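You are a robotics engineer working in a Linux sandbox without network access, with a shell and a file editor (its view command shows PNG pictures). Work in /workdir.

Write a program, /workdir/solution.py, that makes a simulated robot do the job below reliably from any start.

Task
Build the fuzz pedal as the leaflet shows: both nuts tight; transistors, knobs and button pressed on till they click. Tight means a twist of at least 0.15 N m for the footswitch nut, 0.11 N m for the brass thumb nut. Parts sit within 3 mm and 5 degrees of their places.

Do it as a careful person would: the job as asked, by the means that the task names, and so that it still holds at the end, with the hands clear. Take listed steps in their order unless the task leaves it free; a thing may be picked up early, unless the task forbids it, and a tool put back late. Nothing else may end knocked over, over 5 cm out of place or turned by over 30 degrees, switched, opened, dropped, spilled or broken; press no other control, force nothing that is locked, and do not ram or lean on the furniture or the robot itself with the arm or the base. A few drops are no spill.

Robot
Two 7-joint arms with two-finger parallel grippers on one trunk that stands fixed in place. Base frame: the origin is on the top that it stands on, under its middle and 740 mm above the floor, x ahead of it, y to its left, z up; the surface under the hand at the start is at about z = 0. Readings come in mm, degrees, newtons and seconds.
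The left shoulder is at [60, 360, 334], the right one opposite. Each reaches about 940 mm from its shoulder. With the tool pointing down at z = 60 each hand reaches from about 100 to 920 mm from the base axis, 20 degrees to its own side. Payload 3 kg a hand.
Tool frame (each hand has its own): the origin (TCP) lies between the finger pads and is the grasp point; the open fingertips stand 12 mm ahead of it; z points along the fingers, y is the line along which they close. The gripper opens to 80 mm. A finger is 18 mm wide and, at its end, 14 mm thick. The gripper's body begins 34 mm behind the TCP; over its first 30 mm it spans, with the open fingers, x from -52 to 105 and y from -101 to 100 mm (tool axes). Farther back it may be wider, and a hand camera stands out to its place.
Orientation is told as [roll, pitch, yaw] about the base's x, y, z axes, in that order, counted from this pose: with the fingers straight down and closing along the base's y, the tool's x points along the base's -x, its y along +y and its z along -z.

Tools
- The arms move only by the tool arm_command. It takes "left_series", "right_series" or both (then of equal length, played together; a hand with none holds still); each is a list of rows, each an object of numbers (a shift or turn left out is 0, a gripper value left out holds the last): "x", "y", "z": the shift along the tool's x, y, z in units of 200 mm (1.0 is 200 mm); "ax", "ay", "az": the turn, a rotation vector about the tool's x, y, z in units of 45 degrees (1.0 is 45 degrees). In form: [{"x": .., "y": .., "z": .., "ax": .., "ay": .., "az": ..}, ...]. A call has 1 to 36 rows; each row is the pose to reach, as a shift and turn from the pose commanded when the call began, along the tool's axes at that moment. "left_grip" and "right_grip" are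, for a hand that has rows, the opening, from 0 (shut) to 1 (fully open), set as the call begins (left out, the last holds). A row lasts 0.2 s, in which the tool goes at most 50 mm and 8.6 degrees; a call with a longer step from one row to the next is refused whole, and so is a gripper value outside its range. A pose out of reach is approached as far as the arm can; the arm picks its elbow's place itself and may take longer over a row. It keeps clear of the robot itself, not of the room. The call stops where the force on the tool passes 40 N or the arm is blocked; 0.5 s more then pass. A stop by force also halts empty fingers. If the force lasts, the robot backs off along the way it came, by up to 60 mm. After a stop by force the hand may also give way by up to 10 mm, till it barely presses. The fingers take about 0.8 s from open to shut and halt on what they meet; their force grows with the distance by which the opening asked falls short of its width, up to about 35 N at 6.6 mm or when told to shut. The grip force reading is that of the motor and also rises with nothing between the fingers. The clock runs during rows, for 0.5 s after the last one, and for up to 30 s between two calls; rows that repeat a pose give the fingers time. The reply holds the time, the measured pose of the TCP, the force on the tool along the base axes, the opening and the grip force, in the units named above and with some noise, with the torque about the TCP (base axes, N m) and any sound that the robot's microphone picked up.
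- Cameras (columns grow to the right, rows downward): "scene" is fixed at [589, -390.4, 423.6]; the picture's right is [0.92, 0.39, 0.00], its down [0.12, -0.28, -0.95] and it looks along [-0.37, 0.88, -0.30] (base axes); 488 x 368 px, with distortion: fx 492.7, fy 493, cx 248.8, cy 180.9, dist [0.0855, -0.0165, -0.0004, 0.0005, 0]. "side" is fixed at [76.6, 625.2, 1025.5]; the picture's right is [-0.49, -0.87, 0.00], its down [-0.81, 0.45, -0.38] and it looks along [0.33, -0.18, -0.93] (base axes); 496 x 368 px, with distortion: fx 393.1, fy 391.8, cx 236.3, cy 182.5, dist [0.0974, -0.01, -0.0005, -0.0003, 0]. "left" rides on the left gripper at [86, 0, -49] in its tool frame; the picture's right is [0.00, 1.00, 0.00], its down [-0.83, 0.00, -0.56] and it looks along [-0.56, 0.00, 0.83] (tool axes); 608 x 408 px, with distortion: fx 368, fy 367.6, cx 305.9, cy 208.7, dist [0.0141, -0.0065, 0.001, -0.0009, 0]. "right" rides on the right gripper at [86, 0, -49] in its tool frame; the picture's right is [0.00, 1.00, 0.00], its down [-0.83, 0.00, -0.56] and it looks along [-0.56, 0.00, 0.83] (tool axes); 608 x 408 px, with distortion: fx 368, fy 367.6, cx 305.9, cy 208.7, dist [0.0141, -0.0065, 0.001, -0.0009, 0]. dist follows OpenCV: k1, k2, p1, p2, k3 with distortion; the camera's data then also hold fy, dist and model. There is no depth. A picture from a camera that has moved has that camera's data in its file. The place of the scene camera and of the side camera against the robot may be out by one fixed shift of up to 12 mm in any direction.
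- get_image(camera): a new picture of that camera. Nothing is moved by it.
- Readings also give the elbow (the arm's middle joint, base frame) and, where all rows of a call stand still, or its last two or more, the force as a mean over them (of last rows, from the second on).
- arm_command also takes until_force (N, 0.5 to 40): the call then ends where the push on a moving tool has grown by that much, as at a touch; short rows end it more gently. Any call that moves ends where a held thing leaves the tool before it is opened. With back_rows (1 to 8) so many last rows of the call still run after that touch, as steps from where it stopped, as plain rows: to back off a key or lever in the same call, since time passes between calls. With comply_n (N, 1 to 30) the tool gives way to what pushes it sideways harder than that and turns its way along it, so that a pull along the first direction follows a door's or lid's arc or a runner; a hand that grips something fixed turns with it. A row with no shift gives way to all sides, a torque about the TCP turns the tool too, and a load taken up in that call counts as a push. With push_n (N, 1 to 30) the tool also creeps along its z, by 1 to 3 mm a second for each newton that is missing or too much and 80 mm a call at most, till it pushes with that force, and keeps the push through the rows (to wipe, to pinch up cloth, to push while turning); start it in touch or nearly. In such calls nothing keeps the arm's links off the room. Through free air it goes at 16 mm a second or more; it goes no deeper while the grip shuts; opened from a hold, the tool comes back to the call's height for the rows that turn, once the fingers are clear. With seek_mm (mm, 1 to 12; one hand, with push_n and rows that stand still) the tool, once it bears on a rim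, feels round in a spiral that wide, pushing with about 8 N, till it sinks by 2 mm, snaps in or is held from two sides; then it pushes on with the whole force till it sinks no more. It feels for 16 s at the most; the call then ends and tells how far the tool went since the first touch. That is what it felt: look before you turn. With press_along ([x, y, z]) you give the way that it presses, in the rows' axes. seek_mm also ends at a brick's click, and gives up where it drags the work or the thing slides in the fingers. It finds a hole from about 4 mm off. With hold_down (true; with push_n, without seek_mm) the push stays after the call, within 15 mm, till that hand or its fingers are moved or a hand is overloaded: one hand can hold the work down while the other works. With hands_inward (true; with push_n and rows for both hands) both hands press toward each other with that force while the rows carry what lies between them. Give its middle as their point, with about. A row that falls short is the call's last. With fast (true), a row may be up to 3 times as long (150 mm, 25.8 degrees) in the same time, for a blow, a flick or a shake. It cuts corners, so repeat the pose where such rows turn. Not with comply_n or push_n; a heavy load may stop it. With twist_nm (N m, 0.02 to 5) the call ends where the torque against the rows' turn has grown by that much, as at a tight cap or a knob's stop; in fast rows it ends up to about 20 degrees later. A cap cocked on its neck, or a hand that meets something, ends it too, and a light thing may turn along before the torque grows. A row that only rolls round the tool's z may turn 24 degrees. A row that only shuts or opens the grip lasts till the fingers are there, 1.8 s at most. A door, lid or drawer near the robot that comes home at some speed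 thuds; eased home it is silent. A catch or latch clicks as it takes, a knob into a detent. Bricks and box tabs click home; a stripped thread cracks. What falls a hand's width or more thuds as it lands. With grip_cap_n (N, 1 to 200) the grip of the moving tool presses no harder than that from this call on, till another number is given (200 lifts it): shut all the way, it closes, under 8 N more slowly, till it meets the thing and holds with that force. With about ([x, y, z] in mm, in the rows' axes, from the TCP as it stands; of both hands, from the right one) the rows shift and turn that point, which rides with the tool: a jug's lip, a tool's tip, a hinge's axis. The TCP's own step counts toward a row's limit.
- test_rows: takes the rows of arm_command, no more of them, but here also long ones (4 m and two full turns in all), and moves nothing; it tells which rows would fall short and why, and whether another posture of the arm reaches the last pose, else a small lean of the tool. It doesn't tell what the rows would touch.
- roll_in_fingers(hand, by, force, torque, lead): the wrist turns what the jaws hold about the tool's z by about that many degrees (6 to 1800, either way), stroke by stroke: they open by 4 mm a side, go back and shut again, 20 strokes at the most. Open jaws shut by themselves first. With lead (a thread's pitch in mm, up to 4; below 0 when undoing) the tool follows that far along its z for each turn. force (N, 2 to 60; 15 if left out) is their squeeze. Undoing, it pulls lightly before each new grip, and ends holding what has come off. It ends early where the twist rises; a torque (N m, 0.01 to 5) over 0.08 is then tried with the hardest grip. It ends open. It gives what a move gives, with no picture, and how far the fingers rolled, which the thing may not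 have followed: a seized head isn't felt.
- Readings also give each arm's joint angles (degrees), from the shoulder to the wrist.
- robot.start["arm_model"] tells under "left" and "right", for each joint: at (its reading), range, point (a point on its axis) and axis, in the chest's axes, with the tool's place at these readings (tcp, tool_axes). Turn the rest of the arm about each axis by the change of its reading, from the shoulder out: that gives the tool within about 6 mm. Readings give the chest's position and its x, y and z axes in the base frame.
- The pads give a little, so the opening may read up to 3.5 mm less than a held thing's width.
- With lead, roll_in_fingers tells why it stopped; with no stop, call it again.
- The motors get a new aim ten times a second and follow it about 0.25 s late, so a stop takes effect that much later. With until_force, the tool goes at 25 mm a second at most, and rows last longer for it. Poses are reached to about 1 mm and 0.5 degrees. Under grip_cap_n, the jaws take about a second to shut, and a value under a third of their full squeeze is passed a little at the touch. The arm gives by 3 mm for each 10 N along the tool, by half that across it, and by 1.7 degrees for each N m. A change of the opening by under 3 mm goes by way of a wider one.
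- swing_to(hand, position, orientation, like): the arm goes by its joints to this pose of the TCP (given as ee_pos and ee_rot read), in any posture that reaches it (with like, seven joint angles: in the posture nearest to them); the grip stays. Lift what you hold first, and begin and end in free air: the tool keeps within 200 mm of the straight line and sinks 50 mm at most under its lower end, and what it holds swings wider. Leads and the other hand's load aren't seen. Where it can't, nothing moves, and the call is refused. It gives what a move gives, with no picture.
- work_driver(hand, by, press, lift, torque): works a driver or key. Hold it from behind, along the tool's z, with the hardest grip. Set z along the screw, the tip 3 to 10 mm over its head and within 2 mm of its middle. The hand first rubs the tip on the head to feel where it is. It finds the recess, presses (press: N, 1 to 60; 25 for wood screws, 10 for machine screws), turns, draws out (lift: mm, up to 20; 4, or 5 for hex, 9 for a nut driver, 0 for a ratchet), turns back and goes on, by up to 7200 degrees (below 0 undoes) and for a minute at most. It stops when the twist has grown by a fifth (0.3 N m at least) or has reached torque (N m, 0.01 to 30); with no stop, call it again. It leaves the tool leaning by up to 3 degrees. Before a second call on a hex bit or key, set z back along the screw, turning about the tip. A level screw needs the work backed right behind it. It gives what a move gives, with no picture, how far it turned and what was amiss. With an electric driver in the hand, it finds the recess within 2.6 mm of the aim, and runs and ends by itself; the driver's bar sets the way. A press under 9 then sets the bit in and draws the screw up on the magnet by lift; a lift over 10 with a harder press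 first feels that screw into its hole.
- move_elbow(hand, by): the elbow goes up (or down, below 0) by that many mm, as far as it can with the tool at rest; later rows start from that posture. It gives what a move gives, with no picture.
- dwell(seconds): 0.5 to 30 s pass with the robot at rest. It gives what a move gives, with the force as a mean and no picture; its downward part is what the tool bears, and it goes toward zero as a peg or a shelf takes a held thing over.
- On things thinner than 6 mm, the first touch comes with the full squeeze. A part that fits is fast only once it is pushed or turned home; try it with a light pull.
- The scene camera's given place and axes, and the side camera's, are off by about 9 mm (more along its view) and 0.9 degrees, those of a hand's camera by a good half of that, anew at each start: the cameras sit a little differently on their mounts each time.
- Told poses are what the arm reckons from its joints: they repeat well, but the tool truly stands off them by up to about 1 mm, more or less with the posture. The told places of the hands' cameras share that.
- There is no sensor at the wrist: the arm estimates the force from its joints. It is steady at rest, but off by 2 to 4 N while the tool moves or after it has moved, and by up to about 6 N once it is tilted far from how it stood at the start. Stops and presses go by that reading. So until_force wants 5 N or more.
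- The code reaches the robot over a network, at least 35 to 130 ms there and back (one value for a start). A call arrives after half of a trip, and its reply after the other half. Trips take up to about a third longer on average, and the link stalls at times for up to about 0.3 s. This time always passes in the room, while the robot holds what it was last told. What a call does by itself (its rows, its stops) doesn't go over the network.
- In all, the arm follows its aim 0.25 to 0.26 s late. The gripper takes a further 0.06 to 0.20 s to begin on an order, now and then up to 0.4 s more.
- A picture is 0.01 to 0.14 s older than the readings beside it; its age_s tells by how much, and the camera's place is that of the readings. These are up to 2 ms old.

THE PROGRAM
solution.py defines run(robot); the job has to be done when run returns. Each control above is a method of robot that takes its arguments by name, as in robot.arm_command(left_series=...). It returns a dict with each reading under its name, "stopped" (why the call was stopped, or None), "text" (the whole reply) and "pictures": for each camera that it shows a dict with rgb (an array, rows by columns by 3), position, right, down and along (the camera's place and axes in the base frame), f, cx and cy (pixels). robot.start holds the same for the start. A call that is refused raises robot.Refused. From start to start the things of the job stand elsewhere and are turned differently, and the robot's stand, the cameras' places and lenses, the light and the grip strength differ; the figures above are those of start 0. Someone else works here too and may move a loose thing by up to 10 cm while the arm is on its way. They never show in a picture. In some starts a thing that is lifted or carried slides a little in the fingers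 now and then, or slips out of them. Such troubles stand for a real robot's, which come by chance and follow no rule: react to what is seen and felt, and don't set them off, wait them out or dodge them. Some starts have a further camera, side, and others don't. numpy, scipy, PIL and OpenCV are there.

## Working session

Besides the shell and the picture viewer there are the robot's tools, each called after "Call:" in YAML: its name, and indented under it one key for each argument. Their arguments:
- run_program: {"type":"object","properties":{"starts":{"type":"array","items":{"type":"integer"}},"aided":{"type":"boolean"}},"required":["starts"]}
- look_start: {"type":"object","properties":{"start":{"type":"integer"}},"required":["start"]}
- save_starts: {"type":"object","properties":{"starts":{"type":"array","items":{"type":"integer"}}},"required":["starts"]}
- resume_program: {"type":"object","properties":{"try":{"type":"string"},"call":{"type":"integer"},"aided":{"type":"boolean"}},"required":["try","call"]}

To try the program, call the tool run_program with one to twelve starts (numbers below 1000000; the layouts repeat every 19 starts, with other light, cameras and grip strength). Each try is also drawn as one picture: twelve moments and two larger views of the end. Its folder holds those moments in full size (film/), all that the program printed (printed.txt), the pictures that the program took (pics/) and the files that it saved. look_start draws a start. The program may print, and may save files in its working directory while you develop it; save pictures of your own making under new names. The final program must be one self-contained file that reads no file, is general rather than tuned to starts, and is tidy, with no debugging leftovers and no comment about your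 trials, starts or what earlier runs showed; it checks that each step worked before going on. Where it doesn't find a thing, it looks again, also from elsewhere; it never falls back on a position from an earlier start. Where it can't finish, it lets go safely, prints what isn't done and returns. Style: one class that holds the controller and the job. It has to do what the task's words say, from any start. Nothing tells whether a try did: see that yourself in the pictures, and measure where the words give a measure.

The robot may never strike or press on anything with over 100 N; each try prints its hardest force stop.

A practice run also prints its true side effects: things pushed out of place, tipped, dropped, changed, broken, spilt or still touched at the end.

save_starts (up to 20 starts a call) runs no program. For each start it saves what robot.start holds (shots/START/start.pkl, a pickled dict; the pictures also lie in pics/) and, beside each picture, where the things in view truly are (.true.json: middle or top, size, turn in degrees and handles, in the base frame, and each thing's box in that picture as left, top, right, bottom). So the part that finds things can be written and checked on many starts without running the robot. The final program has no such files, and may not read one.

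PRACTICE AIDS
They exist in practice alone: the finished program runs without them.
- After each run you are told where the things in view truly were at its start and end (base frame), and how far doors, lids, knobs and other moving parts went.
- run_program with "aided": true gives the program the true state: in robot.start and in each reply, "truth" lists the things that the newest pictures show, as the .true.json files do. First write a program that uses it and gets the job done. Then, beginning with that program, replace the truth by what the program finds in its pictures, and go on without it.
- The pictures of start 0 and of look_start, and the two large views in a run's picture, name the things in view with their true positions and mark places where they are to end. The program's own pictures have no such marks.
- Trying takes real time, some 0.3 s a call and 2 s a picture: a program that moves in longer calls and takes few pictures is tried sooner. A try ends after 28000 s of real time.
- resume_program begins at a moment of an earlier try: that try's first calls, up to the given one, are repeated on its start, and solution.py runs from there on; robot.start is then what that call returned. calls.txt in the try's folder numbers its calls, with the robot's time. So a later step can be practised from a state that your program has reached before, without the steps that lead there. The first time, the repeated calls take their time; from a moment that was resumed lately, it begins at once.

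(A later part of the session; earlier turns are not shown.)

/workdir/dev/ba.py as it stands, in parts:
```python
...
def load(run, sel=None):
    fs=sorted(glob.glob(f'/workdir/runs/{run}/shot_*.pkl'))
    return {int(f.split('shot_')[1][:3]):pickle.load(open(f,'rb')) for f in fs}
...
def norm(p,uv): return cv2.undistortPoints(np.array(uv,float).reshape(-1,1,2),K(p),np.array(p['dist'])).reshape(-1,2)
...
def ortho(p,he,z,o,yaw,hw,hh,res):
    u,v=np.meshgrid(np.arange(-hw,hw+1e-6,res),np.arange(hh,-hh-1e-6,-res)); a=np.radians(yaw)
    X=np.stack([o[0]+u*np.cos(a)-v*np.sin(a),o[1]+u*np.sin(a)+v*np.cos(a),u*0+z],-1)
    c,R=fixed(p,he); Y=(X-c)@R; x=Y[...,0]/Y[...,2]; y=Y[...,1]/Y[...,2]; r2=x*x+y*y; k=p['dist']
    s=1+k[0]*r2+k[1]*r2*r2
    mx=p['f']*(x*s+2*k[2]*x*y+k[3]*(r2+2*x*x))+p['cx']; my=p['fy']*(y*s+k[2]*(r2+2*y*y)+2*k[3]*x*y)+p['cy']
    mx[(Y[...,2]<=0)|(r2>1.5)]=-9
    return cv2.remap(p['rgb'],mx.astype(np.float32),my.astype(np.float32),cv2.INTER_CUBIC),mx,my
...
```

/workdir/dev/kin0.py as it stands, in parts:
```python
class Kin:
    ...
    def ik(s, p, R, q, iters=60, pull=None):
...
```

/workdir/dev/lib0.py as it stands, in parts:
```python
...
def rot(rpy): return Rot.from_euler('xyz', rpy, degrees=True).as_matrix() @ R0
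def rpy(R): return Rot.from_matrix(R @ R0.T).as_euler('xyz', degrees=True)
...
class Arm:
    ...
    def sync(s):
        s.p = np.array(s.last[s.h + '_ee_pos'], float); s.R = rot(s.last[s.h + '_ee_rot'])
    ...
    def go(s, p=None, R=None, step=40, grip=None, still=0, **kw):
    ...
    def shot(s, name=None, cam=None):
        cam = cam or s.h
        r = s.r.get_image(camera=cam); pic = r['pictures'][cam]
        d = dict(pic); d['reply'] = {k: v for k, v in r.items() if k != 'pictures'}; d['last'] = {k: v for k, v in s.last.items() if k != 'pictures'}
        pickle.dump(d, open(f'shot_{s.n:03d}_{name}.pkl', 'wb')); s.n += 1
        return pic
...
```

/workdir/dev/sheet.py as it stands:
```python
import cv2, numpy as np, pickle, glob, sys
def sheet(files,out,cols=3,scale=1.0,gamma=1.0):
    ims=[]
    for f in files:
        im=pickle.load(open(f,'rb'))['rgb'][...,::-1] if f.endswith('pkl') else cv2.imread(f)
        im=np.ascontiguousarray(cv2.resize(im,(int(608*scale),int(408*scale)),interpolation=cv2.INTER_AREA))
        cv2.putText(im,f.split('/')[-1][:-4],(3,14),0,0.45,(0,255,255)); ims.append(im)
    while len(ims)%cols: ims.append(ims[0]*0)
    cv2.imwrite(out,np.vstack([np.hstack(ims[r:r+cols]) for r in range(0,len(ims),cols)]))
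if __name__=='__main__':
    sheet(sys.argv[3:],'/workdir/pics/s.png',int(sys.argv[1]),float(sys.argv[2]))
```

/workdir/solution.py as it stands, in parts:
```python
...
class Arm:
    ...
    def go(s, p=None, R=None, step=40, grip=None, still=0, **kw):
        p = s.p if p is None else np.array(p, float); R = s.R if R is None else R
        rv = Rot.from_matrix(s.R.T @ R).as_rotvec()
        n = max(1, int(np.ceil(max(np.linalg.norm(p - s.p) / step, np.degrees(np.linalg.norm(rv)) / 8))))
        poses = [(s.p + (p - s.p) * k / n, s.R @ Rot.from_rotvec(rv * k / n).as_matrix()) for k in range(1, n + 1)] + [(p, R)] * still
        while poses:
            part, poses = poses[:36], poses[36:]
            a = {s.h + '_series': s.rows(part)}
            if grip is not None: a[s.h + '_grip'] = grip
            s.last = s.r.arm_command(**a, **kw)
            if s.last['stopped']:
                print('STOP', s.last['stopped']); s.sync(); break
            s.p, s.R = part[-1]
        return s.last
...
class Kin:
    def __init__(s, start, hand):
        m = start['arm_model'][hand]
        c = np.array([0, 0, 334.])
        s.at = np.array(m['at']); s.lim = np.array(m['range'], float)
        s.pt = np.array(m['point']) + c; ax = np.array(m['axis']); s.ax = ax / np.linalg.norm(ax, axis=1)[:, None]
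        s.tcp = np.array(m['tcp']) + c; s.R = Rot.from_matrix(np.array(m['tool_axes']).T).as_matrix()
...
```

View /workdir/pics/s1.png

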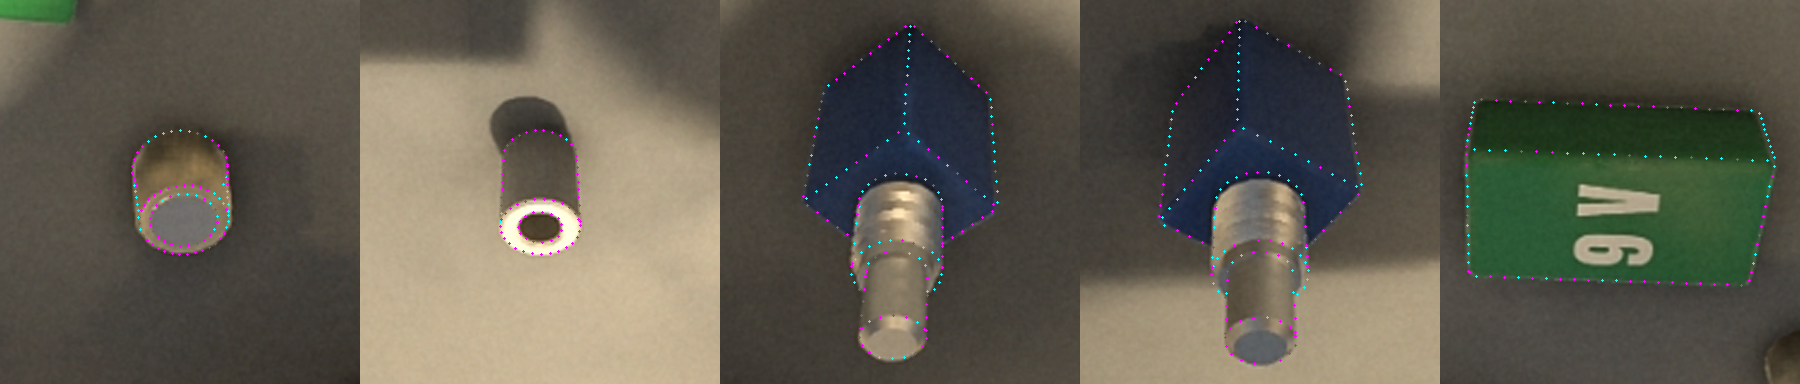

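```bash
cd /workdir; cat > dev/e4.py <<'E'
def run(robot):
    L = Arm(robot); A = Arm(robot, 'right'); kl = Kin(robot.start, 'left'); kr = Kin(robot.start, 'right')
    def swing(a, k, p, R, pull):
        q, e = k.ik(np.array(p, float), R, pull, pull=np.array(pull, float))
        a.last = robot.swing_to(hand=a.h, position=list(map(float, p)), orientation=list(map(float, rpy(R))), like=list(map(float, q[0]))); a.sync()
        a.p=np.array(p,float); a.R=R
        print('swing',q[0],e,a.last[a.h+'_joint angles'],a.last[a.h+'_ee_pos'])
    swing(L, kl, [450, 400, 330], rot([0, 0, 0]), [0, -20, 0, 140, 0, 60, 0])
    r=L.go([450, 500, 330], until_force=6, step=10); print('wall', r['left_ee_pos'], r['left_force'])
    L.go([450, 380, 330])
    swing(A, kr, [330, 0, 200], rot([0, 0, 90]), [40, 0, 0, 120, 0, 60, -40])
    for p,y in (([330,0,200],180),([230,30,200],180),([250,-50,200],140),([260,200,200],140),([160,150,220],90),([330,260,180],160)):
        A.go(p,rot([0,0,y]),still=1); A.shot('room')
    A.go([350,0,200],rot([0,0,90]))
    for g in (1,.75,.5,.25,0):
        A.go(grip=g,still=4); A.shot('fing'); print(A.last['right_finger_gap'],A.last['right_grip_force'])
    A.go(grip=1,still=4)
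    for d in ([.1,0,0],[0,.1,0]):
        for i in range(14):
            r=A.go(A.p+d); print(A.p,r['right_ee_pos'],r['right_ee_rot'])
    A.go([350,-50,150],rot([0,0,90]))
    swing(L, kl, [400, 300, 150], rot([0, 0, 90]), [0, -20, 0, 140, 0, 60, -90])
    R=rot([0,-40,90]); 
    swing(A,kr,[400,130,150],R,[40,20,0,120,0,60,-40]); A.shot('hand')
    L.go(R=rot([0,0,0])); A.shot('hand')
    L.go(grip=0.15,R=rot([0,0,-90])); A.shot('hand')
    A.go([400,80,250]); A.shot('hand')
    L.go(R=rot([0,0,0])); A.shot('hand')
E
cat dev/lib0.py dev/kin0.py dev/e4.py > solution.py
```

```text
(no output)
```

Call:
run_program:
  starts: [7]

```text
start 7: the program ran to its end; ended at 74 s after 68 calls; force stops 0; side effects: pressed on wallx+ with the arm or base; picture: runs/006_start7/film.png
truly, at the start (base frame, mm): pedal base middle [396.0, 163.0, 29.0], turned -75.0 degrees; pedal battery middle [237.0, 137.0, 9.0], turned -152.0 degrees; fuzz circuit board middle [250.0, 36.0, 18.0], turned -88.0 degrees; spacer middle [337.0, -62.0, 9.0], turned -91.0 degrees; spacer middle [150.0, -6.0, 9.0], turned 130.0 degrees; footswitch middle [455.0, 50.0, 25.0], turned 74.0 degrees; pedal cover middle [347.0, 288.0, 22.0], turned 84.0 degrees; transistor middle [229.0, 264.0, 8.0], turned -97.0 degrees; pedal knob middle [258.0, 198.0, 8.0], turned 38.0 degrees; transistor middle [330.0, 28.0, 8.0], turned -139.0 degrees; pedal knob middle [175.0, 314.0, 8.0], turned -80.0 degrees; footswitch nut middle [89.0, 228.0, 5.0], turned 80.0 degrees; brass thumb nut middle [372.0, 363.0, 6.0], turned -13.0 degrees; footswitch button middle [436.0, 357.0, 6.0], turned 138.0 degrees; pedal leaflet middle [613.0, 176.0, 133.0], turned -89.0 degrees; switch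 tip middle [436.0, -135.0, 9.0], turned -90.0 degrees
truly, at the end (base frame, mm): pedal base middle [396.0, 163.0, 29.0], turned -75.0 degrees; pedal battery middle [237.0, 137.0, 9.0], turned -152.0 degrees; fuzz circuit board middle [250.0, 36.0, 18.0], turned -88.0 degrees; spacer middle [337.0, -62.0, 9.0], turned -91.0 degrees; spacer middle [150.0, -6.0, 9.0], turned 130.0 degrees; footswitch middle [455.0, 50.0, 25.0], turned 74.0 degrees; pedal cover middle [347.0, 288.0, 22.0], turned 84.0 degrees; transistor middle [229.0, 264.0, 8.0], turned -97.0 degrees; pedal knob middle [258.0, 198.0, 8.0], turned 38.0 degrees; transistor middle [330.0, 28.0, 8.0], turned -139.0 degrees; pedal knob middle [175.0, 314.0, 8.0], turned -80.0 degrees; footswitch nut middle [89.0, 228.0, 5.0], turned 80.0 degrees; brass thumb nut middle [372.0, 363.0, 6.0], turned -13.0 degrees; footswitch button middle [436.0, 357.0, 6.0], turned 138.0 degrees; pedal leaflet middle [613.0, 176.0, 133.0], turned -89.0 degrees; control knob middle [366.0, -135.0, 8.0], turned -90.0 degrees
ged by as much as was asked; the commanded pose now lies on the row's line, as far along as the tool got
wall [449.3, 449.9, 329.8] [-1.5, -2.7, 2.6]
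swing [ 46.57  -4.45   6.62 145.79   0.82  38.63 -37.48] [0.] [37.9, -4.8, 15.5, 146.0, 1.9, 38.4, -38.0] [329.3, 0.0, 200.2]
80.1 0.2
60.1 0.1
40.0 0.2
20.0 0.0
0.0 20.4
[350.1   0.  200. ] [349.5, 0.1, 200.4] [0.2, -0.1, 90.1]
[350.2   0.  200. ] [350.5, -0.2, 200.5] [0.2, -0.1, 90.1]
[350.3   0.  200. ] [350.5, -0.2, 200.5] [0.2, -0.1, 90.1]
[350.4   0.  200. ] [350.5, -0.2, 200.5] [0.2, -0.1, 90.1]
[350.5   0.  200. ] [350.5, -0.2, 200.5] [0.2, -0.1, 90.1]
[350.6   0.  200. ] [350.5, -0.2, 200.5] [0.2, -0.1, 90.1]
[350.7   0.  200. ] [350.5, -0.2, 200.5] [0.2, -0.1, 90.1]
[350.8   0.  200. ] [350.5, -0.2, 200.5] [0.2, -0.1, 90.1]
[350.9   0.  200. ] [350.5, -0.2, 200.5] [0.2, -0.1, 90.1]
[351.   0. 200.] [350.5, -0.2, 200.5] [0.2, -0.1, 90.1]
[351.1   0.  200. ] [351.5, -0.0, 200.2] [0.2, -0.1, 90.1]
[351.2   0.  200. ] [351.5, -0.0, 200.2] [0.2, -0.1, 90.1]
[351.3   0.  200. ] [351.5, -0.0, 200.3] [0.2, -0.1, 90.1]
[351.4   0.  200. ] [351.5, -0.0, 200.2] [0.2, -0.1, 90.1]
[351.4   0.1 200. ] [351.5, -0.0, 200.3] [0.2, -0.1, 90.1]
[351.4   0.2 200. ] [351.5, -0.0, 200.2] [0.2, -0.1, 90.1]
[351.4   0.3 200. ] [351.5, -0.0, 200.2] [0.2, -0.1, 90.1]
[351.4   0.4 200. ] [351.5, -0.0, 200.2] [0.2, -0.1, 90.1]
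[351.4   0.5 200. ] [351.5, -0.0, 200.2] [0.2, -0.1, 90.1]
[351.4   0.6 200. ] [351.5, -0.0, 200.2] [0.2, -0.1, 90.1]
[351.4   0.7 200. ] [351.5, 1.1, 200.2] [0.2, -0.1, 90.1]
[351.4   0.8 200. ] [351.5, 1.0, 200.2] [0.2, -0.1, 90.1]
[351.4   0.9 200. ] [351.5, 1.0, 200.2] [0.2, -0.1, 90.1]
[351.4   1.  200. ] [351.5, 1.0, 200.2] [0.2, -0.1, 90.1]
[351.4   1.1 200. ] [351.5, 1.0, 200.2] [0.2, -0.1, 90.1]
[351.4   1.2 200. ] [351.5, 1.0, 200.2] [0.2, -0.1, 90.1]
[351.4   1.3 200. ] [351.5, 1.0, 200.2] [0.2, -0.1, 90.1]
[351.4   1.4 200. ] [351.5, 1.0, 200.2] [0.2, -0.1, 90.1]
swing [  79.87  -52.27  -81.8   159.92  -68.03   57.59 -207.  ] [37.82] [14.5, -37.4, -17.7, 149.8, -16.8, 63.6, -51.7] [425.7, 405.1, 353.6]
swing [  44.02   19.91   12.71  125.98   88.14   17.54 -117.96] [0.] [42.7, 20.0, 14.1, 126.0, 87.3, 17.1, -117.6] [400.3, 130.3, 150.1]
STOP stopped in row 4 (left hand): the arm was blocked (forearm on something outside); the commanded pose is now the measured one
STOP stopped in row 2 (left hand): the arm was blocked (forearm on something outside); the commanded pose is now the measured one
```

```bash
cd /workdir; R=$(ls -d runs/* | tail -1); head -22 $R/printed.txt; python3 dev/sheet.py 4 0.78 $R/shot_*
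```

```text
swing [ -2.32 -27.28  -3.31 146.49  -1.73  60.76  -4.41] [0.] [-2.2, -27.3, -3.4, 146.4, -1.9, 60.9, -4.3] [449.8, 400.2, 330.2]
STOP stopped in row 6 (left hand): the force on the tool changed by as much as was asked; the commanded pose now lies on the row's line, as far along as the tool got
wall [449.3, 449.9, 329.8] [-1.5, -2.7, 2.6]
swing [ 46.57  -4.45   6.62 145.79   0.82  38.63 -37.48] [0.] [37.9, -4.8, 15.5, 146.0, 1.9, 38.4, -38.0] [329.3, 0.0, 200.2]
80.1 0.2
60.1 0.1
40.0 0.2
20.0 0.0
0.0 20.4
[350.1   0.  200. ] [349.5, 0.1, 200.4] [0.2, -0.1, 90.1]
[350.2   0.  200. ] [350.5, -0.2, 200.5] [0.2, -0.1, 90.1]
[350.3   0.  200. ] [350.5, -0.2, 200.5] [0.2, -0.1, 90.1]
[350.4   0.  200. ] [350.5, -0.2, 200.5] [0.2, -0.1, 90.1]
[350.5   0.  200. ] [350.5, -0.2, 200.5] [0.2, -0.1, 90.1]
[350.6   0.  200. ] [350.5, -0.2, 200.5] [0.2, -0.1, 90.1]
[350.7   0.  200. ] [350.5, -0.2, 200.5] [0.2, -0.1, 90.1]
[350.8   0.  200. ] [350.5, -0.2, 200.5] [0.2, -0.1, 90.1]
[350.9   0.  200. ] [350.5, -0.2, 200.5] [0.2, -0.1, 90.1]
[351.   0. 200.] [350.5, -0.2, 200.5] [0.2, -0.1, 90.1]
[351.1   0.  200. ] [351.5, -0.0, 200.2] [0.2, -0.1, 90.1]
[351.2   0.  200. ] [351.5, -0.0, 200.2] [0.2, -0.1, 90.1]
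[351.3   0.  200. ] [351.5, -0.0, 200.3] [0.2, -0.1, 90.1]
```

View /workdir/pics/s.png

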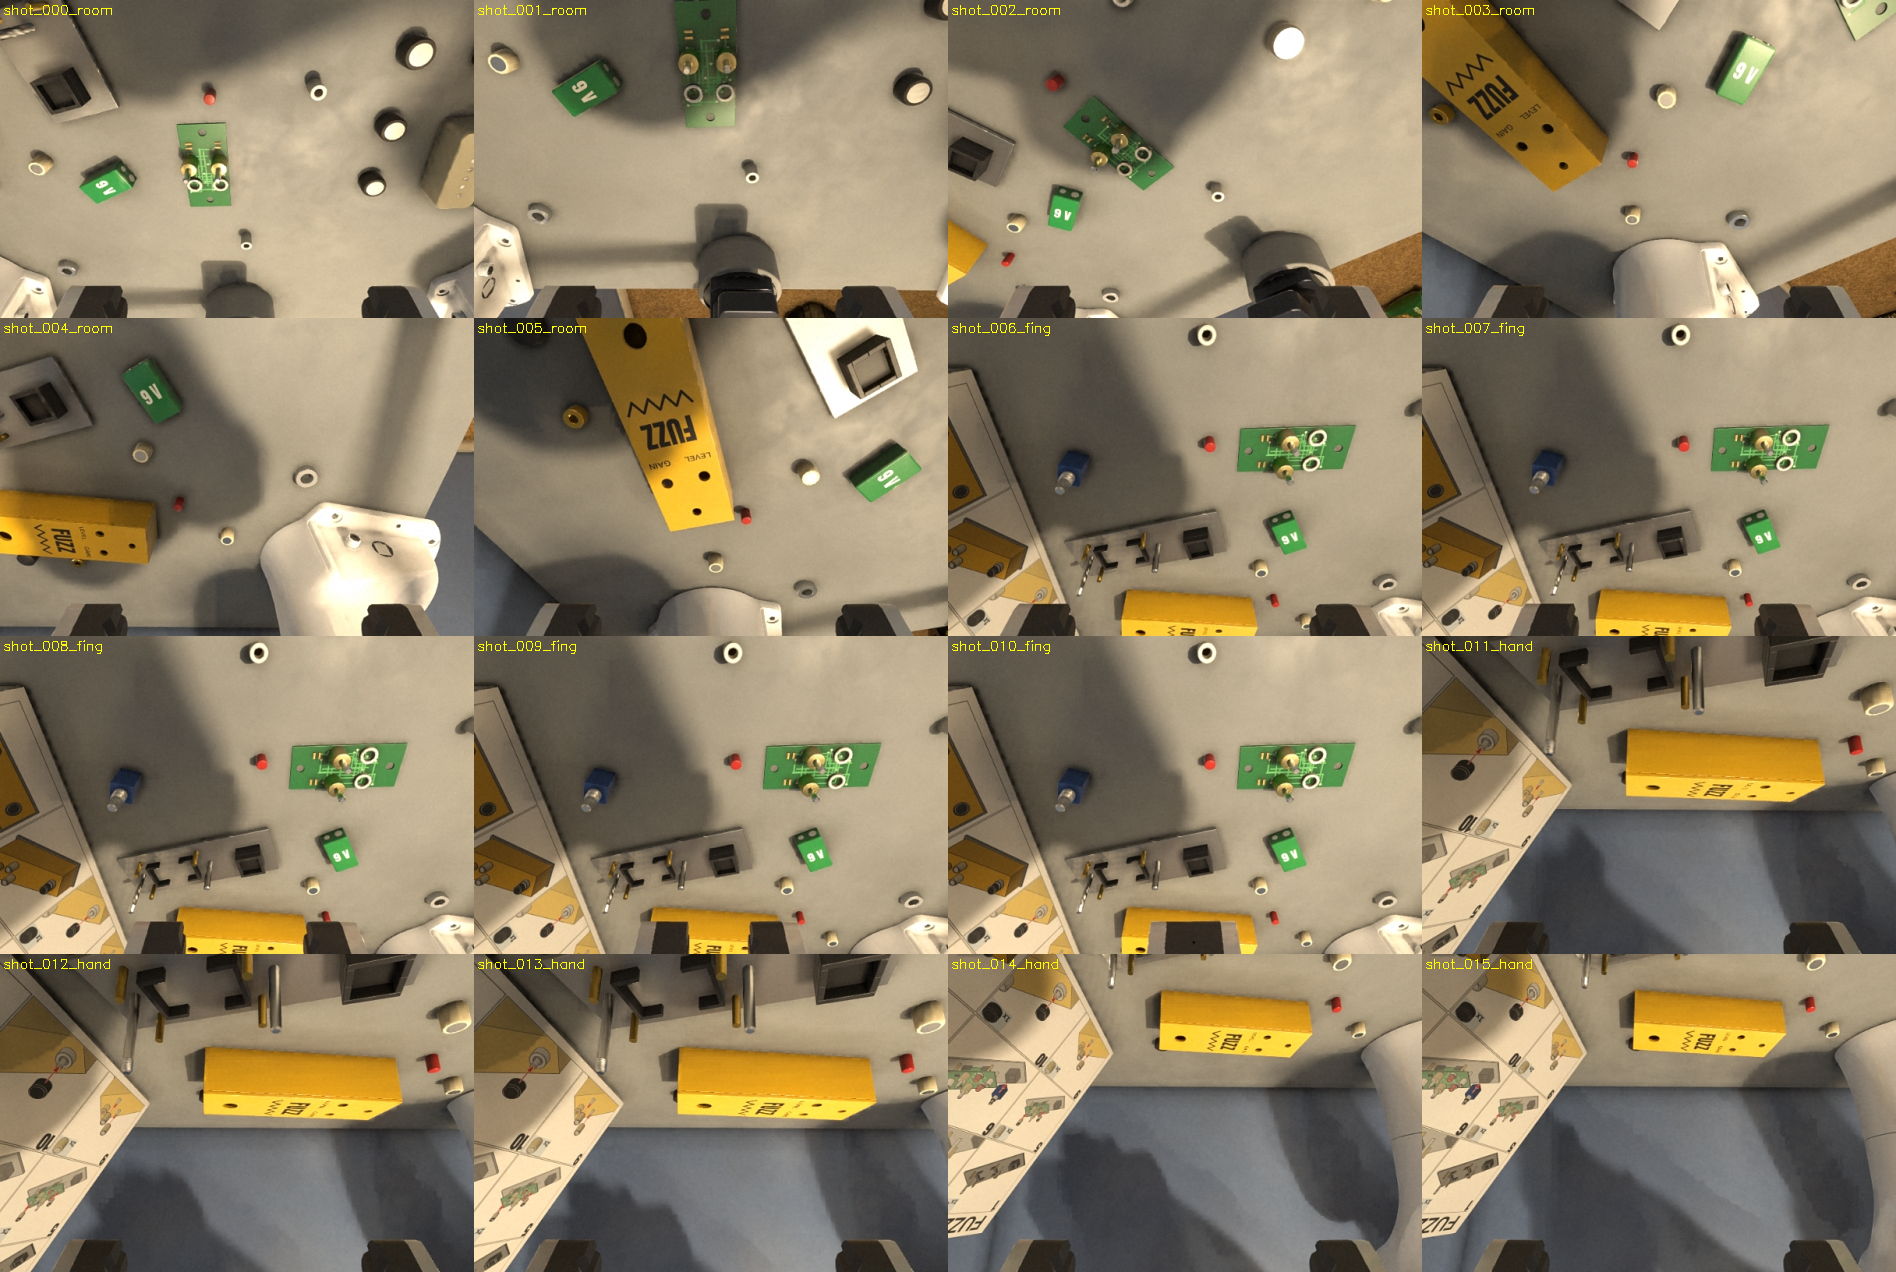

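```bash
cd /workdir; cat > dev/truth.py <<'E'
import json,glob,numpy as np
def truth(i):
    seen=set(); ts=[]
    for f in sorted(glob.glob(f'/workdir/shots/{i%19}/pics/*.true.json')):
        for t in json.load(open(f))['things']:
            key=(t['name'],tuple(t['centre']))
            if key not in seen: seen.add(key); ts.append(t)
    return ts
SHORT={'pedal base':'base','pedal battery':'battery','fuzz circuit board':'board','spacer':'spacer','footswitch':'switch','pedal cover':'cover','transistor':'transistor','pedal knob':'knob','footswitch nut':'nut','brass thumb nut':'thumb','footswitch button':'button'}
E
cat > /tmp/a.py <<'E'
exec(open('/workdir/dev/truth.py').read()); exec(open('/workdir/dev/geo.py').read())
for i in range(19):
    ts=truth(i); o=[]
    for t in ts:
        if t['name'] not in SHORT: continue
        c=np.array(t['centre'][:2]); dl=np.linalg.norm(c-[60,360]); dr=np.linalg.norm(c-[60,-360])
        if (dl<260 and dr>720) or dl<170 or np.linalg.norm(c)<170 or t['name']=='pedal base': o.append(f"{SHORT[t['name']]}{c.astype(int).tolist()} L{dl:.0f} R{dr:.0f}")
    print(i,[t['centre'][:2] for t in ts if t['name']=='switch tip'],'; '.join(o))
S=load('006_start7'); he=np.array([-2.33,-7.18,3.92,.37,.07,-.21]); T=[]
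for i,z,c in ((4,0,(60,330)),(3,0,(60,330)),(1,0,(30,0)),(2,0,(30,0))):
    im=ortho(S[i],he,z,c,-90,150,150,.7)[0][...,::-1].copy()
    for x in range(-100,220,20):
        for y in range(-140,500,20):
            cv2.circle(im,(int((c[1]-y+150)/.7),int((c[0]-x+150)/.7)),3 if (x,y) in((0,0),(60,360)) else 1,(0,0,255),-1)
    T.append(im)
cv2.imwrite('pics/s.png',np.hstack(T))
E
python3 /tmp/a.py
```

```text
0 [] base[224, 680] L360 R1053; board[267, 398] L210 R786; switch[213, 314] L160 R691; knob[212, 530] L228 R903; knob[261, 510] L251 R893; button[171, 532] L205 R899
1 [[436.0, -135.0]] base[254, 181] L264 R575; spacer[97, 52] L310 R414; knob[204, 282] L164 R658; button[290, 382] L231 R777
2 [[436.0, -35.0]] base[313, 183] L309 R599; transistor[209, 416] L159 R790; knob[135, 436] L107 R800; knob[183, 267] L154 R639
3 [[436.0, -135.0]] base[286, 208] L272 R611; knob[248, 457] L212 R838; button[195, 306] L145 R680
4 [[436.0, -135.0]] base[308, 112] L351 R533; spacer[195, 294] L150 R668; nut[259, 334] L201 R722; thumb[251, 396] L194 R780
5 [[436.0, -135.0]] base[412, 138] L416 R610; nut[199, 395] L143 R768
6 [[436.0, -135.0]] base[377, 163] L373 R612; cover[317, 328] L259 R734; nut[98, 219] L146 R580
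7 [[436.0, -135.0]] base[396, 163] L389 R622; spacer[150, -6] L377 R365; knob[175, 314] L124 R684; nut[89, 228] L135 R589
8 [[436.0, -135.0]] base[266, 181] L273 R579; knob[116, 245] L128 R608; thumb[260, 351] L200 R739
9 [[436.0, -135.0]] base[362, 454] L316 R868; nut[217, 359] L157 R736
10 [[436.0, -135.0]] base[188, 167] L232 R542; nut[234, 340] L175 R721
11 [[436.0, -135.0]] base[321, 184] L315 R603; spacer[164, 294] L123 R662; transistor[41, 68] L293 R428; button[209, 374] L150 R749
12 [[436.0, -135.0]] base[321, 201] L306 R619; thumb[300, 414] L246 R810; button[168, 347] L109 R715
13 [[436.0, -135.0]] base[310, 176] L310 R591; battery[168, 268] L142 R637; cover[298, 329] L240 R729
14 [[436.0, -135.0]] base[361, 171] L355 R610; spacer[142, 212] L169 R578; knob[194, 446] L159 R817
15 [] base[343, 181] L335 R611; board[185, 264] L158 R636; switch[151, 73] L301 R442; knob[233, 418] L182 R797
16 [[436.0, -135.0]] base[122, 129] L239 R493; switch[166, 5] L370 R380
17 [[386.0, -35.0]] base[289, 242] L258 R644; battery[111, 216] L153 R578; board[148, 551] L210 R915; cover[291, 356] L231 R752; transistor[157, 294] L117 R661; knob[256, 465] L222 R848; nut[161, 409] L112 R776
18 [] base[461, 733] L548 R1164; board[180, 375] L121 R745; nut[282, 364] L222 R757
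```

View /workdir/pics/s.png

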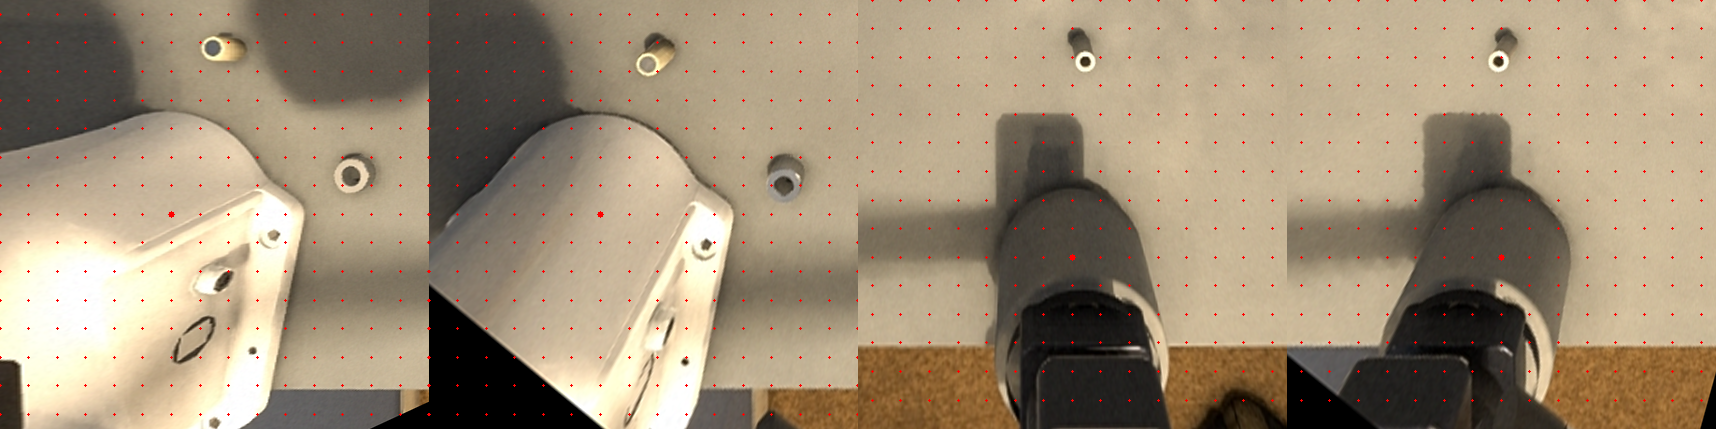

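```bash
mkdir -p /workdir/src; cd /workdir; cat > src/00_head.py <<'E'
"""Build the fuzz pedal as its leaflet shows.

Lengths are in mm, poses are 4 x 4 matrices in the base frame. A part's frame has its origin under
its middle, z up and x towards the end of the pedal that carries the tall stud.
"""
import heapq
from types import SimpleNamespace

import cv2
import numpy as np
from scipy.spatial.transform import Rotation


def box(x, y, length, width, low, high):
    return ('box', x, y, length / 2, width / 2, low, high)


def cylinder(x, y, diameter, low, high, top_diameter=None):
    return ('cylinder', x, y, diameter / 2, (top_diameter or diameter) / 2, low, high)


def rim(x, y, diameter, height):
    return ('rim', x, y, diameter / 2, diameter / 2, height, height)


def frame(x=0.0, y=0.0, z=0.0, yaw=0.0, pitch=0.0, roll=0.0):
    pose = np.eye(4)
    pose[:3, :3] = Rotation.from_euler('xyz', [roll, pitch, yaw], degrees=True).as_matrix()
    pose[:3, 3] = x, y, z
    return pose


def nudge(vector):
    """The pose made of a shift and a rotation vector in degrees."""
    pose = np.eye(4)
    pose[:3, :3] = cv2.Rodrigues(np.radians(np.array(vector[3:], float)))[0]
    pose[:3, 3] = vector[:3]
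    return pose


def offset(start, end):
    """Shift and rotation vector (degrees) from one pose to another, along the first one's axes."""
    change = inverse(start) @ end
    return np.r_[change[:3, 3], Rotation.from_matrix(change[:3, :3]).as_rotvec(degrees=True)]


def carry(pose, points):
    return points @ pose[:3, :3].T + pose[:3, 3]


def heading(pose):
    return np.degrees(np.arctan2(pose[1, 0], pose[0, 0]))


def length(vectors):
    return np.sqrt((np.asarray(vectors) ** 2).sum(-1))


inverse = np.linalg.inv
BOTH = (1, -1)
HANDS = ('left', 'right')
DOWN = np.diag([-1.0, 1.0, -1.0, 1.0])
CAMERA = np.array([[0, -0.8283, -0.5603, 86], [1, 0, 0, 0], [0, -0.5603, 0.8283, -50], [0, 0, 0, 1]])

# The arm's links as (offset along x, twist about x, offset along z), and balls that cover each link.
LINKS = [(0, 0, 0), (0, -90, 0), (0, 90, 316), (82.5, 90, 0), (-82.5, -90, 384), (0, 90, 0), (88, 90, 0)]
WRIST_TO_TCP = 207
BALLS = np.array(
    [(0, 0, y, z, r) for y, z, r in ((-75, 0, 60), (-30, -50, 60), (0, -120, 60), (0, -180, 60))]
    + [(1, 0, y, z, r) for y, z, r in ((0, 75, 60), (-55, 35, 60), (-120, 0, 60), (-175, 0, 60))]
    + [(2, 0, 0, -85, 58), (2, 45, 30, -40, 56), (2, 82, 58, 0, 58)]
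    + [(3, 0, 0, 56, 58), (3, -45, 45, 30, 56), (3, -82, 95, 0, 60)]
    + [(4, 0, 0, -220, 60), (4, 0, 45, -170, 50), (4, 0, 82, -120, 36), (4, 0, 92, -65, 40), (4, 0, 75, 0, 56)]
    + [(5, 0, 0, 5, 54), (5, 85, 32, 0, 52), (5, 88, -15, 0, 48), (6, 0, 0, 75, 48), (6, 45, 45, 85, 30)]
    + [(7, 0, y, z, r) for y in (-74, -38, 0, 38, 74) for z, r in ((-62, 30), (-95, 33))]
    + [(7, 86, 0, -52, 27), (7, 50, 0, -75, 22), (7, 0, 0, -8, 20)], float)
OUTER_BALLS = slice(18, None)
INNER_BALLS = slice(0, 9)
PARKED = np.radians([0, -30, 0, -105, 0, 90, 0])
E
cat > src/20_arm.py <<'E'
    # ---------------------------------------------------------------- kinematics

    def make_arm(self, hand):
        model = self.robot.start['arm_model'][hand]
        side = -1 if hand == 'left' else 1
        sign = np.array([side, 1, side, -1, side, -1, side])
        zero = np.array([0, 0, 0, 0, 0, 180, 45 * side])
        limits = np.sort(np.radians(np.array(model['range']) * sign[:, None] + zero[:, None]), axis=1)
        arm = SimpleNamespace(
            name=hand, sign=sign, zero=zero, low=limits[:, 0], high=limits[:, 1],
            shoulder=np.add(model['point'][0], self.robot.start['chest position']),
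            flange=frame(z=WRIST_TO_TCP), mount=np.zeros(6), calibrated=False, load=None, roadmap=None,
            parked=PARKED + np.radians(zero) * (np.arange(7) == 6))
        self.note(self.robot.start, arm)
        arm.flange = frame(z=WRIST_TO_TCP, yaw=45 * round(heading(inverse(self.links(arm, arm.q)[0, 7]) @ arm.pose) / 45))
        arm.aim = arm.pose
        return arm

    @staticmethod
    def links(arm, postures):
        """The frames of the seven links and of the tool, for each posture."""
        postures = np.atleast_2d(postures)
        frames = np.zeros((len(postures), 8, 4, 4))
        pose = np.eye(4)
        pose[:3, 3] = arm.shoulder
        for joint, (along, twist, up) in enumerate(LINKS):
            c, s = np.cos(postures[:, joint]), np.sin(postures[:, joint])
            ct, st = np.cos(np.radians(twist)), np.sin(np.radians(twist))
            step = np.zeros((len(postures), 4, 4))
            step[:, :3, 0] = np.c_[c, s * ct, s * st]
            step[:, :3, 1] = np.c_[-s, c * ct, c * st]
            step[:, :3, 2] = 0, -st, ct
            step[:, :, 3] = along, -st * up, ct * up, 1
            pose = frames[:, joint] = pose @ step
        frames[:, 7] = pose @ arm.flange
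        return frames

    @staticmethod
    def postures(arm, poses, step=5):
        """All postures that give the tool poses, by the last joint's angle, and the pose that each one gives."""
        last = np.arange(arm.low[6] + 0.05, arm.high[6], np.radians(step))
        index = np.repeat(np.arange(len(poses)), len(last))
        q7 = np.tile(last, len(poses))[:, None]
        hub = (np.asarray(poses) @ inverse(arm.flange))[index]
        x6 = hub[:, :3, 0] * np.cos(q7) - hub[:, :3, 1] * np.sin(q7)
        y6 = -hub[:, :3, 2]
        z6 = np.cross(x6, y6)
        reach = hub[:, :3, 3] - LINKS[6][0] * x6 - arm.shoulder
        bend, upper, fore = LINKS[3][0], LINKS[2][2], LINKS[4][2]
        a, b = np.hypot(upper, bend), np.hypot(fore, bend)
        found = []

        def dot(u, v):
            return (u * v).sum(1, keepdims=True)

        with np.errstate(invalid='ignore', divide='ignore'):
            q4 = np.arccos((a * a + b * b - dot(reach, reach)) / (2 * a * b))
            q4 += np.arctan2(upper, bend) + np.arctan2(fore, bend) - 2 * np.pi
            across = bend * (np.cos(q4) - 1) + upper * np.sin(q4)
            along = fore - bend * np.sin(q4) + upper * np.cos(q4)
            spread = np.arccos(along / np.hypot(dot(reach, x6), dot(reach, y6)))
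            for wrist in BOTH:
                q6 = (np.arctan2(dot(reach, x6), dot(reach, y6)) + wrist * spread + 1) % (2 * np.pi) - 1
                z5 = x6 * np.sin(q6) + y6 * np.cos(q6)
                x4 = (reach - along * z5) / across
                q5 = np.arctan2(dot(x4, z6), dot(x4, x6 * np.cos(q6) - y6 * np.sin(q6)))
                z3, x3 = x4 * np.sin(q4) + z5 * np.cos(q4), x4 * np.cos(q4) - z5 * np.sin(q4)
                for lean in BOTH:
                    q1, q2 = np.arctan2(lean * z3[:, 1:2], lean * z3[:, :1]), lean * np.arccos(z3[:, 2:])
                    x2 = np.c_[np.cos(q1) * np.cos(q2), np.sin(q1) * np.cos(q2), -np.sin(q2)]
                    q3 = np.arctan2(x3[:, 1:2] * np.cos(q1) - x3[:, :1] * np.sin(q1), dot(x3, x2))
                    found.append(np.c_[q1, q2, q3, q4, q5, q6, q7])
        found, index = np.vstack(found), np.tile(index, 4)
        valid = ((found > arm.low + 0.04) & (found < arm.high - 0.04)).all(1)
        return found[valid], index[valid]

    def follow(self, arm, postures, poses):
        """The postures that the arm takes on a short straight move to the poses, and whether it gets there."""
        postures = np.atleast_2d(postures).copy()
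        for _ in range(10):
            frames = self.links(arm, postures)
            tool = frames[:, 7]
            turn = Rotation.from_matrix(poses[..., :3, :3] @ tool[:, :3, :3].transpose(0, 2, 1)).as_rotvec()
            error = np.c_[(poses[..., :3, 3] - tool[:, :3, 3]) / 300, turn]
            axes = frames[:, :7, :3, 2]
            rates = np.concatenate([np.cross(axes, tool[:, None, :3, 3] - frames[:, :7, :3, 3]) / 300, axes], 2)
            step = rates @ np.linalg.solve(rates.transpose(0, 2, 1) @ rates + 1e-4 * np.eye(6), error[..., None])
            step = step[..., 0] * np.minimum(1, 0.3 / (np.abs(step).max(1) + 1e-9))
            postures += step
            if np.abs(error).max() < 1e-3:
                break
        inside = ((postures > arm.low + 0.015) & (postures < arm.high - 0.015)).all(1)
        return postures, inside & (np.abs(error).max(1) < 3e-3)

    def balls(self, arm, postures):
        frames = self.links(arm, postures)[:, BALLS[:, 0].astype(int)]
        return (frames[..., :3, :3] @ BALLS[:, 1:4, None])[..., 0] + frames[..., :3, 3]

    # ---------------------------------------------------------------- clearances

    def room_gap(self, points):
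        """Distance of points from the walls, the leaflets, the mast and the feet of both arms."""
        x, y, z = np.moveaxis(points, -1, 0)
        u, v, _ = np.moveaxis(carry(inverse(self.leaflet), points), -1, 0)

        def solid(*gaps):
            gaps = np.array(gaps)
            return np.sqrt((np.maximum(gaps, 0) ** 2).sum(0)) + np.minimum(gaps.max(0), 0)

        gaps = [self.wall - y, y + 540, self.leaflet[0, 3] + 205 - x,
                solid(z * np.sin(LEAFLET_LEAN) - u * np.cos(LEAFLET_LEAN), v - 210, z - 268),
                solid(np.hypot(x, y) - 51, z - 75), solid(np.abs(x + 10) - 75, np.abs(y) - 35, np.abs(z - 100) - 35),
                np.hypot(x + 45, y) - 28]
        for arm in self.arms:
            ahead, aside = x - arm.shoulder[0], y - arm.shoulder[1]
            gaps.append(solid(np.hypot(ahead - np.clip(ahead, -90, 0), aside) - 73 + 0.08 * z.clip(0, 140), z - 140))
            gaps.append(solid(np.abs(ahead + 70) - 88, np.abs(aside) - 94, z - 22))
        return np.min(gaps, 0)

    def arm_gap(self, arm, postures, floor=None):
        """The least distance of the arm from the room and the robot, and of the hand and its load from a floor."""
        balls, radius = self.balls(arm, postures), BALLS[:, 4]
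        other = self.other(arm)
        gap = (self.room_gap(balls[:, 4:]) - radius[4:])
        gap[:, -1] += 8
        gap = np.minimum(gap.min(1), self.wall - 60 - balls[:, 0, 1])
        gap = np.minimum(gap, (balls[:, 4:OUTER_BALLS.start + 6, 2] - radius[4:OUTER_BALLS.start + 6]).min(1) - 60)
        for mine, theirs, sizes in ((OUTER_BALLS, balls[:, INNER_BALLS], radius[INNER_BALLS]),
                                    (slice(4, None), self.balls(other, other.q), radius)):
            own = balls[:, mine]
            square = (own ** 2).sum(2)[:, :, None] + (theirs ** 2).sum(2)[:, None] - 2 * own @ theirs.transpose(0, 2, 1)
            gap = np.minimum(gap, (np.sqrt(square.clip(0)) - radius[mine, None] - sizes).min((1, 2)))
        if floor is not None:
            gap = np.minimum(gap, (balls[..., 2] - radius).min(1) - floor)
            if arm.load:
                tool = self.links(arm, postures)[:, 7] @ arm.load.grip
                points = self.corners(arm.load.kind) @ tool[:, :3, :3].transpose(0, 2, 1) + tool[:, None, :3, 3]
                gap = np.minimum(gap, np.minimum(self.room_gap(points), points[..., 2] - floor).min(1))
        return gap

    def other(self, arm):
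        return self.arms[arm is self.arms[0]]

    # ---------------------------------------------------------------- moving

    @staticmethod
    def note(reply, arm):
        roll, pitch, yaw = reply[arm.name + '_ee_rot']
        arm.pose = frame(*reply[arm.name + '_ee_pos'], yaw, pitch, roll) @ DOWN
        arm.q = np.radians(np.array(reply[arm.name + '_joint angles']) * arm.sign + arm.zero)
        arm.gap = reply[arm.name + '_finger_gap']
        arm.force = np.array(reply[arm.name + '_force'])
        arm.twist = reply[arm.name + '_wrist_torque'][2]

    def call(self, control, **arguments):
        reply = getattr(self.robot, control)(**arguments)
        for arm in self.arms:
            self.note(reply, arm)
        return reply

    def move(self, arm, pose=None, step=35.0, turn=7.0, opening=None, rest=0, **options):
        """Take the tool straight to the pose; the reply tells whether the move was stopped."""
        change = np.zeros(6) if pose is None else offset(arm.aim, pose)
        count = int(np.clip(np.ceil(max(length(change[:3]) / step, length(change[3:]) / turn)), 1, 36 - rest))
        shares = np.minimum(np.arange(1, count + rest + 1) / count, 1)
        rows = [dict(zip(('x', 'y', 'z', 'ax', 'ay', 'az'), map(float, share * change / np.repeat([200, 45], 3))))
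                for share in shares]
        options[arm.name + '_series'] = rows
        if opening is not None:
            options[arm.name + '_grip'] = float(np.clip(opening / 80, 0, 1))
        reply = self.call('arm_command', **options)
        lost = reply['stopped'] or 'push_n' in options or 'out of reach' in reply['text']
        arm.aim = arm.pose if lost else arm.aim @ nudge(change)
        return reply

    def settle(self, arm, pose):
        """Go to a pose in free air and take out what the arm is then still off by."""
        reply = self.move(arm, pose)
        for _ in range(2):
            error = offset(arm.pose, pose)
            if reply['stopped'] or length(error[:2]) < 0.6 and abs(error[2]) < 1.5 and length(error[3:]) < 0.5:
                break
            reply = self.move(arm, arm.aim @ nudge(error))
        return reply

    def route(self, arm, goal):
        """Postures by which the arm can swing to the goal, clear of everything, or None."""
        ends = np.array([arm.q, goal])
        margin = min(20.0, self.arm_gap(arm, ends, TRAVEL_FLOOR - 20).min() - 2)
        if arm.roadmap is None:
            random = np.random.default_rng(0)
            side = np.sign(arm.shoulder[1])
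            poses = [frame(x, y * side, z, yaw) @ DOWN for x, y, z, yaw in
                     random.uniform([150, -100, 200, -180], [560, 480, 620, 180], (400, 4))]
            arm.roadmap = random.permutation(self.postures(arm, poses, 25)[0])[:900]
        tools = self.links(arm, ends)[:, 7]
        nodes = [ends, arm.parked[None]]
        for shift in ((0, 0, 60), (0, 0, 130), (60, 0, 100), (-50, 0, 100), (60, -60, 100), (60, 60, 100)):
            lifted, reached = self.follow(arm, ends, frame(*shift) @ tools)
            nodes.append(lifted[reached])
        nodes = np.vstack(nodes + [arm.roadmap])
        nodes = nodes[(self.arm_gap(arm, nodes, TRAVEL_FLOOR - 20) > 25) | (np.arange(len(nodes)) < 2)]
        weights = np.array([1.5, 1.5, 1.5, 1.2, 1, 1, 0.5])
        remaining = length((nodes - goal) * weights)
        queue, parents = [(0.0, 0.0, 0, 0)], {}
        for _ in range(6000):
            if not queue:
                break
            _, cost, node, parent = heapq.heappop(queue)
            if node in parents:
                continue
            count = int(np.abs(nodes[node] - nodes[parent]).max() / 0.05) + 2
            leg = np.linspace(nodes[parent], nodes[node], count)
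            near = np.minimum(length(leg - ends[0]), length(leg - ends[1]))
            if node and (self.arm_gap(arm, leg, TRAVEL_FLOOR - 20) < np.minimum(20, margin + 30 * near)).any():
                continue
            parents[node] = parent
            if node == 1:
                path = [1]
                while path[0]:
                    path.insert(0, parents[path[0]])
                return nodes[path]
            costs = cost + length((nodes - nodes[node]) * weights) + 0.3
            for after in np.r_[1, np.argsort(costs + remaining)[:30], np.argsort(costs)[:30]]:
                heapq.heappush(queue, (costs[after] + 1.5 * remaining[after], costs[after], after, node))
        return None

    def travel(self, arm, goal):
        """Swing to a posture; False if there is no way or the arm did not get there."""
        other = self.other(arm)
        if goal is not arm.parked and np.abs(other.q - other.parked).max() > 0.3:
            self.travel(other, other.parked)
        if np.abs(arm.q - goal).max() < 0.01:
            return True
        path = self.route(arm, goal)
        if path is None:
            return False
        legs = list(zip(path, path[1:]))
        while legs:
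            start, end = legs.pop(0)
            track = self.links(arm, np.linspace(start, end, 9))[:, 7]
            bow = track[:, :3, 3] - np.linspace(track[0, :3, 3], track[-1, :3, 3], 9)
            if length(bow).max() > 120 or track[:, 2, 3].min() < track[[0, -1], 2, 3].min() - 30:
                legs[:0] = [(start, (start + end) / 2), ((start + end) / 2, end)]
                continue
            angles = Rotation.from_matrix((track[-1] @ DOWN)[:3, :3]).as_euler('xyz', degrees=True)
            try:
                reply = self.call('swing_to', hand=arm.name, position=track[-1, :3, 3].tolist(),
                                  orientation=angles.tolist(), like=((np.degrees(end) - arm.zero) * arm.sign).tolist())
            except self.robot.Refused as refusal:
                self.log('swing refused', refusal)
                return False
            arm.aim = arm.pose if reply['stopped'] else track[-1]
            if reply['stopped'] or length(offset(arm.pose, track[-1])[:3]) > 8:
                self.log('swing stopped', reply['stopped'], offset(arm.pose, track[-1]))
                arm.aim = arm.pose
                return False
            self.trace('swing', arm, end)
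        return True

    def options(self, arm, poses, rise=0.0, margin=12.0):
        """The best posture for each tool pose that the arm can take and also reach from `rise` above it.

        Gives (cost, index of the pose, posture above it), cheapest first.
        """
        if not len(poses):
            return []
        other = self.other(arm)
        standing, other.q = other.q, other.parked
        low, index = self.postures(arm, poses)
        slack = np.minimum(low - arm.low, arm.high - low)
        cost = (np.clip(0.45 - slack, 0, None) ** 2).sum(1) * 25 + 0.25 * (low[:, [2, 4]] ** 2).sum(1)
        cost += 0.12 * length(low - arm.q) + 8 * np.clip(low[:, 3] + 0.8, 0, None)
        gap = self.arm_gap(arm, low) if len(low) else cost
        cost += (np.clip(45 - gap, 0, None) / 20) ** 2
        order = np.lexsort((cost, index))
        order = order[gap[order] > margin]
        order = order[np.arange(len(order)) - np.searchsorted(index[order], index[order]) < 8]
        high, index, cost = low[order], index[order], cost[order]
        for share in (0.5, 1) if rise and len(order) else ():
            high, reached = self.follow(arm, high, frame(z=rise * share) @ np.asarray(poses)[index])
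            cost = np.where(reached & (self.arm_gap(arm, high) > margin), cost, np.inf)
        other.q = standing
        best = {}
        for i in np.argsort(cost):
            if np.isfinite(cost[i]):
                best.setdefault(index[i], (cost[i], index[i], high[i]))
        return list(best.values())

E
cat > src/10_init.py <<'E'
LEAFLET_LEAN = np.radians(27)
TRAVEL_FLOOR = 74


class PedalBuilder:
    """Controls both arms, finds the parts with the hand cameras and builds the pedal."""

    def __init__(self, robot):
        self.robot = robot
        self.wall = 550.0
        self.leaflet = frame(450, 600)
        self.things = []
        self.arms = [self.make_arm(hand) for hand in HANDS]

    def log(self, *words):
        print(*words)

    def trace(self, *words):
        pass

E
cat > dev/e5.py <<'E'
import pickle,time
np.set_printoptions(suppress=True, precision=2, linewidth=200)
class Dev(PedalBuilder):
    n=0
    def trace(self,tag,arm,end): print(tag,arm.name,np.degrees(end).round(),np.degrees(arm.q-end).round(1))
    def snap(self,cam,name):
        pic=dict(self.robot.get_image(camera=cam)['pictures'][cam]); pic['q']=[a.q for a in self.arms]; pic['pose']=[a.pose for a in self.arms]; pic['cam']=cam;pic['gap']=[a.gap for a in self.arms]
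        pickle.dump(pic,open(f'shot_{self.n:03d}_{name}.pkl','wb')); self.n+=1
def run(robot):
    b=Dev(robot); L,R=b.arms
    b.leaflet=frame(520,176)
    for a in b.arms: print(offset(b.links(a,a.q)[0,7],a.pose),heading(a.flange))
    t=time.time()
    print(b.travel(L,L.parked),b.travel(R,R.parked),time.time()-t)
    b.snap('scene','park'); b.snap('side','park')
    def goto(a,pose,keep=False):
        o=b.options(a,[pose]); print(o)
        if keep: a2=b.other(a); p=a2.parked; a2.parked=a2.q
        print(b.travel(a,o[0][2]),time.time()-t)
        if keep: a2.parked=p
    goto(L,frame(400,330,330,0)@DOWN)
    b.snap('side','L')
    cam=lambda yaw,tilt: frame(yaw=yaw)@DOWN@frame(pitch=tilt)
    goto(R,frame(400,60,300)@cam(90,-56),True)
    b.snap('right','Lhand')
    b.move(L,frame(400,330,330,-90)@DOWN); b.snap('right','Lhand')
    b.move(R,frame(0,-150,60)@R.aim); b.snap('right','Lhand')
    b.move(L,frame(400,330,330,0)@DOWN,opening=15); b.snap('right','Lhand')
    b.travel(R,R.parked)
    goto(R,frame(400,-200,330,0)@DOWN); b.snap('side','R')
    goto(L,frame(400,100,330)@cam(-90,-56),True)
    b.snap('left','Rhand')
    b.move(R,frame(400,-200,330,90)@DOWN); b.snap('left','Rhand')
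    b.move(L,frame(0,100,60)@L.aim); b.snap('left','Rhand')
    b.travel(R,R.parked)
    goto(L,frame(400,100,200)@cam(200,-30)); b.snap('left','mast')
    goto(L,frame(200,170,200)@cam(-125,-30)); b.snap('left','mast')
E
cat src/00_head.py src/10_init.py src/20_arm.py dev/e5.py > solution.py
```

```text
(no output)
```

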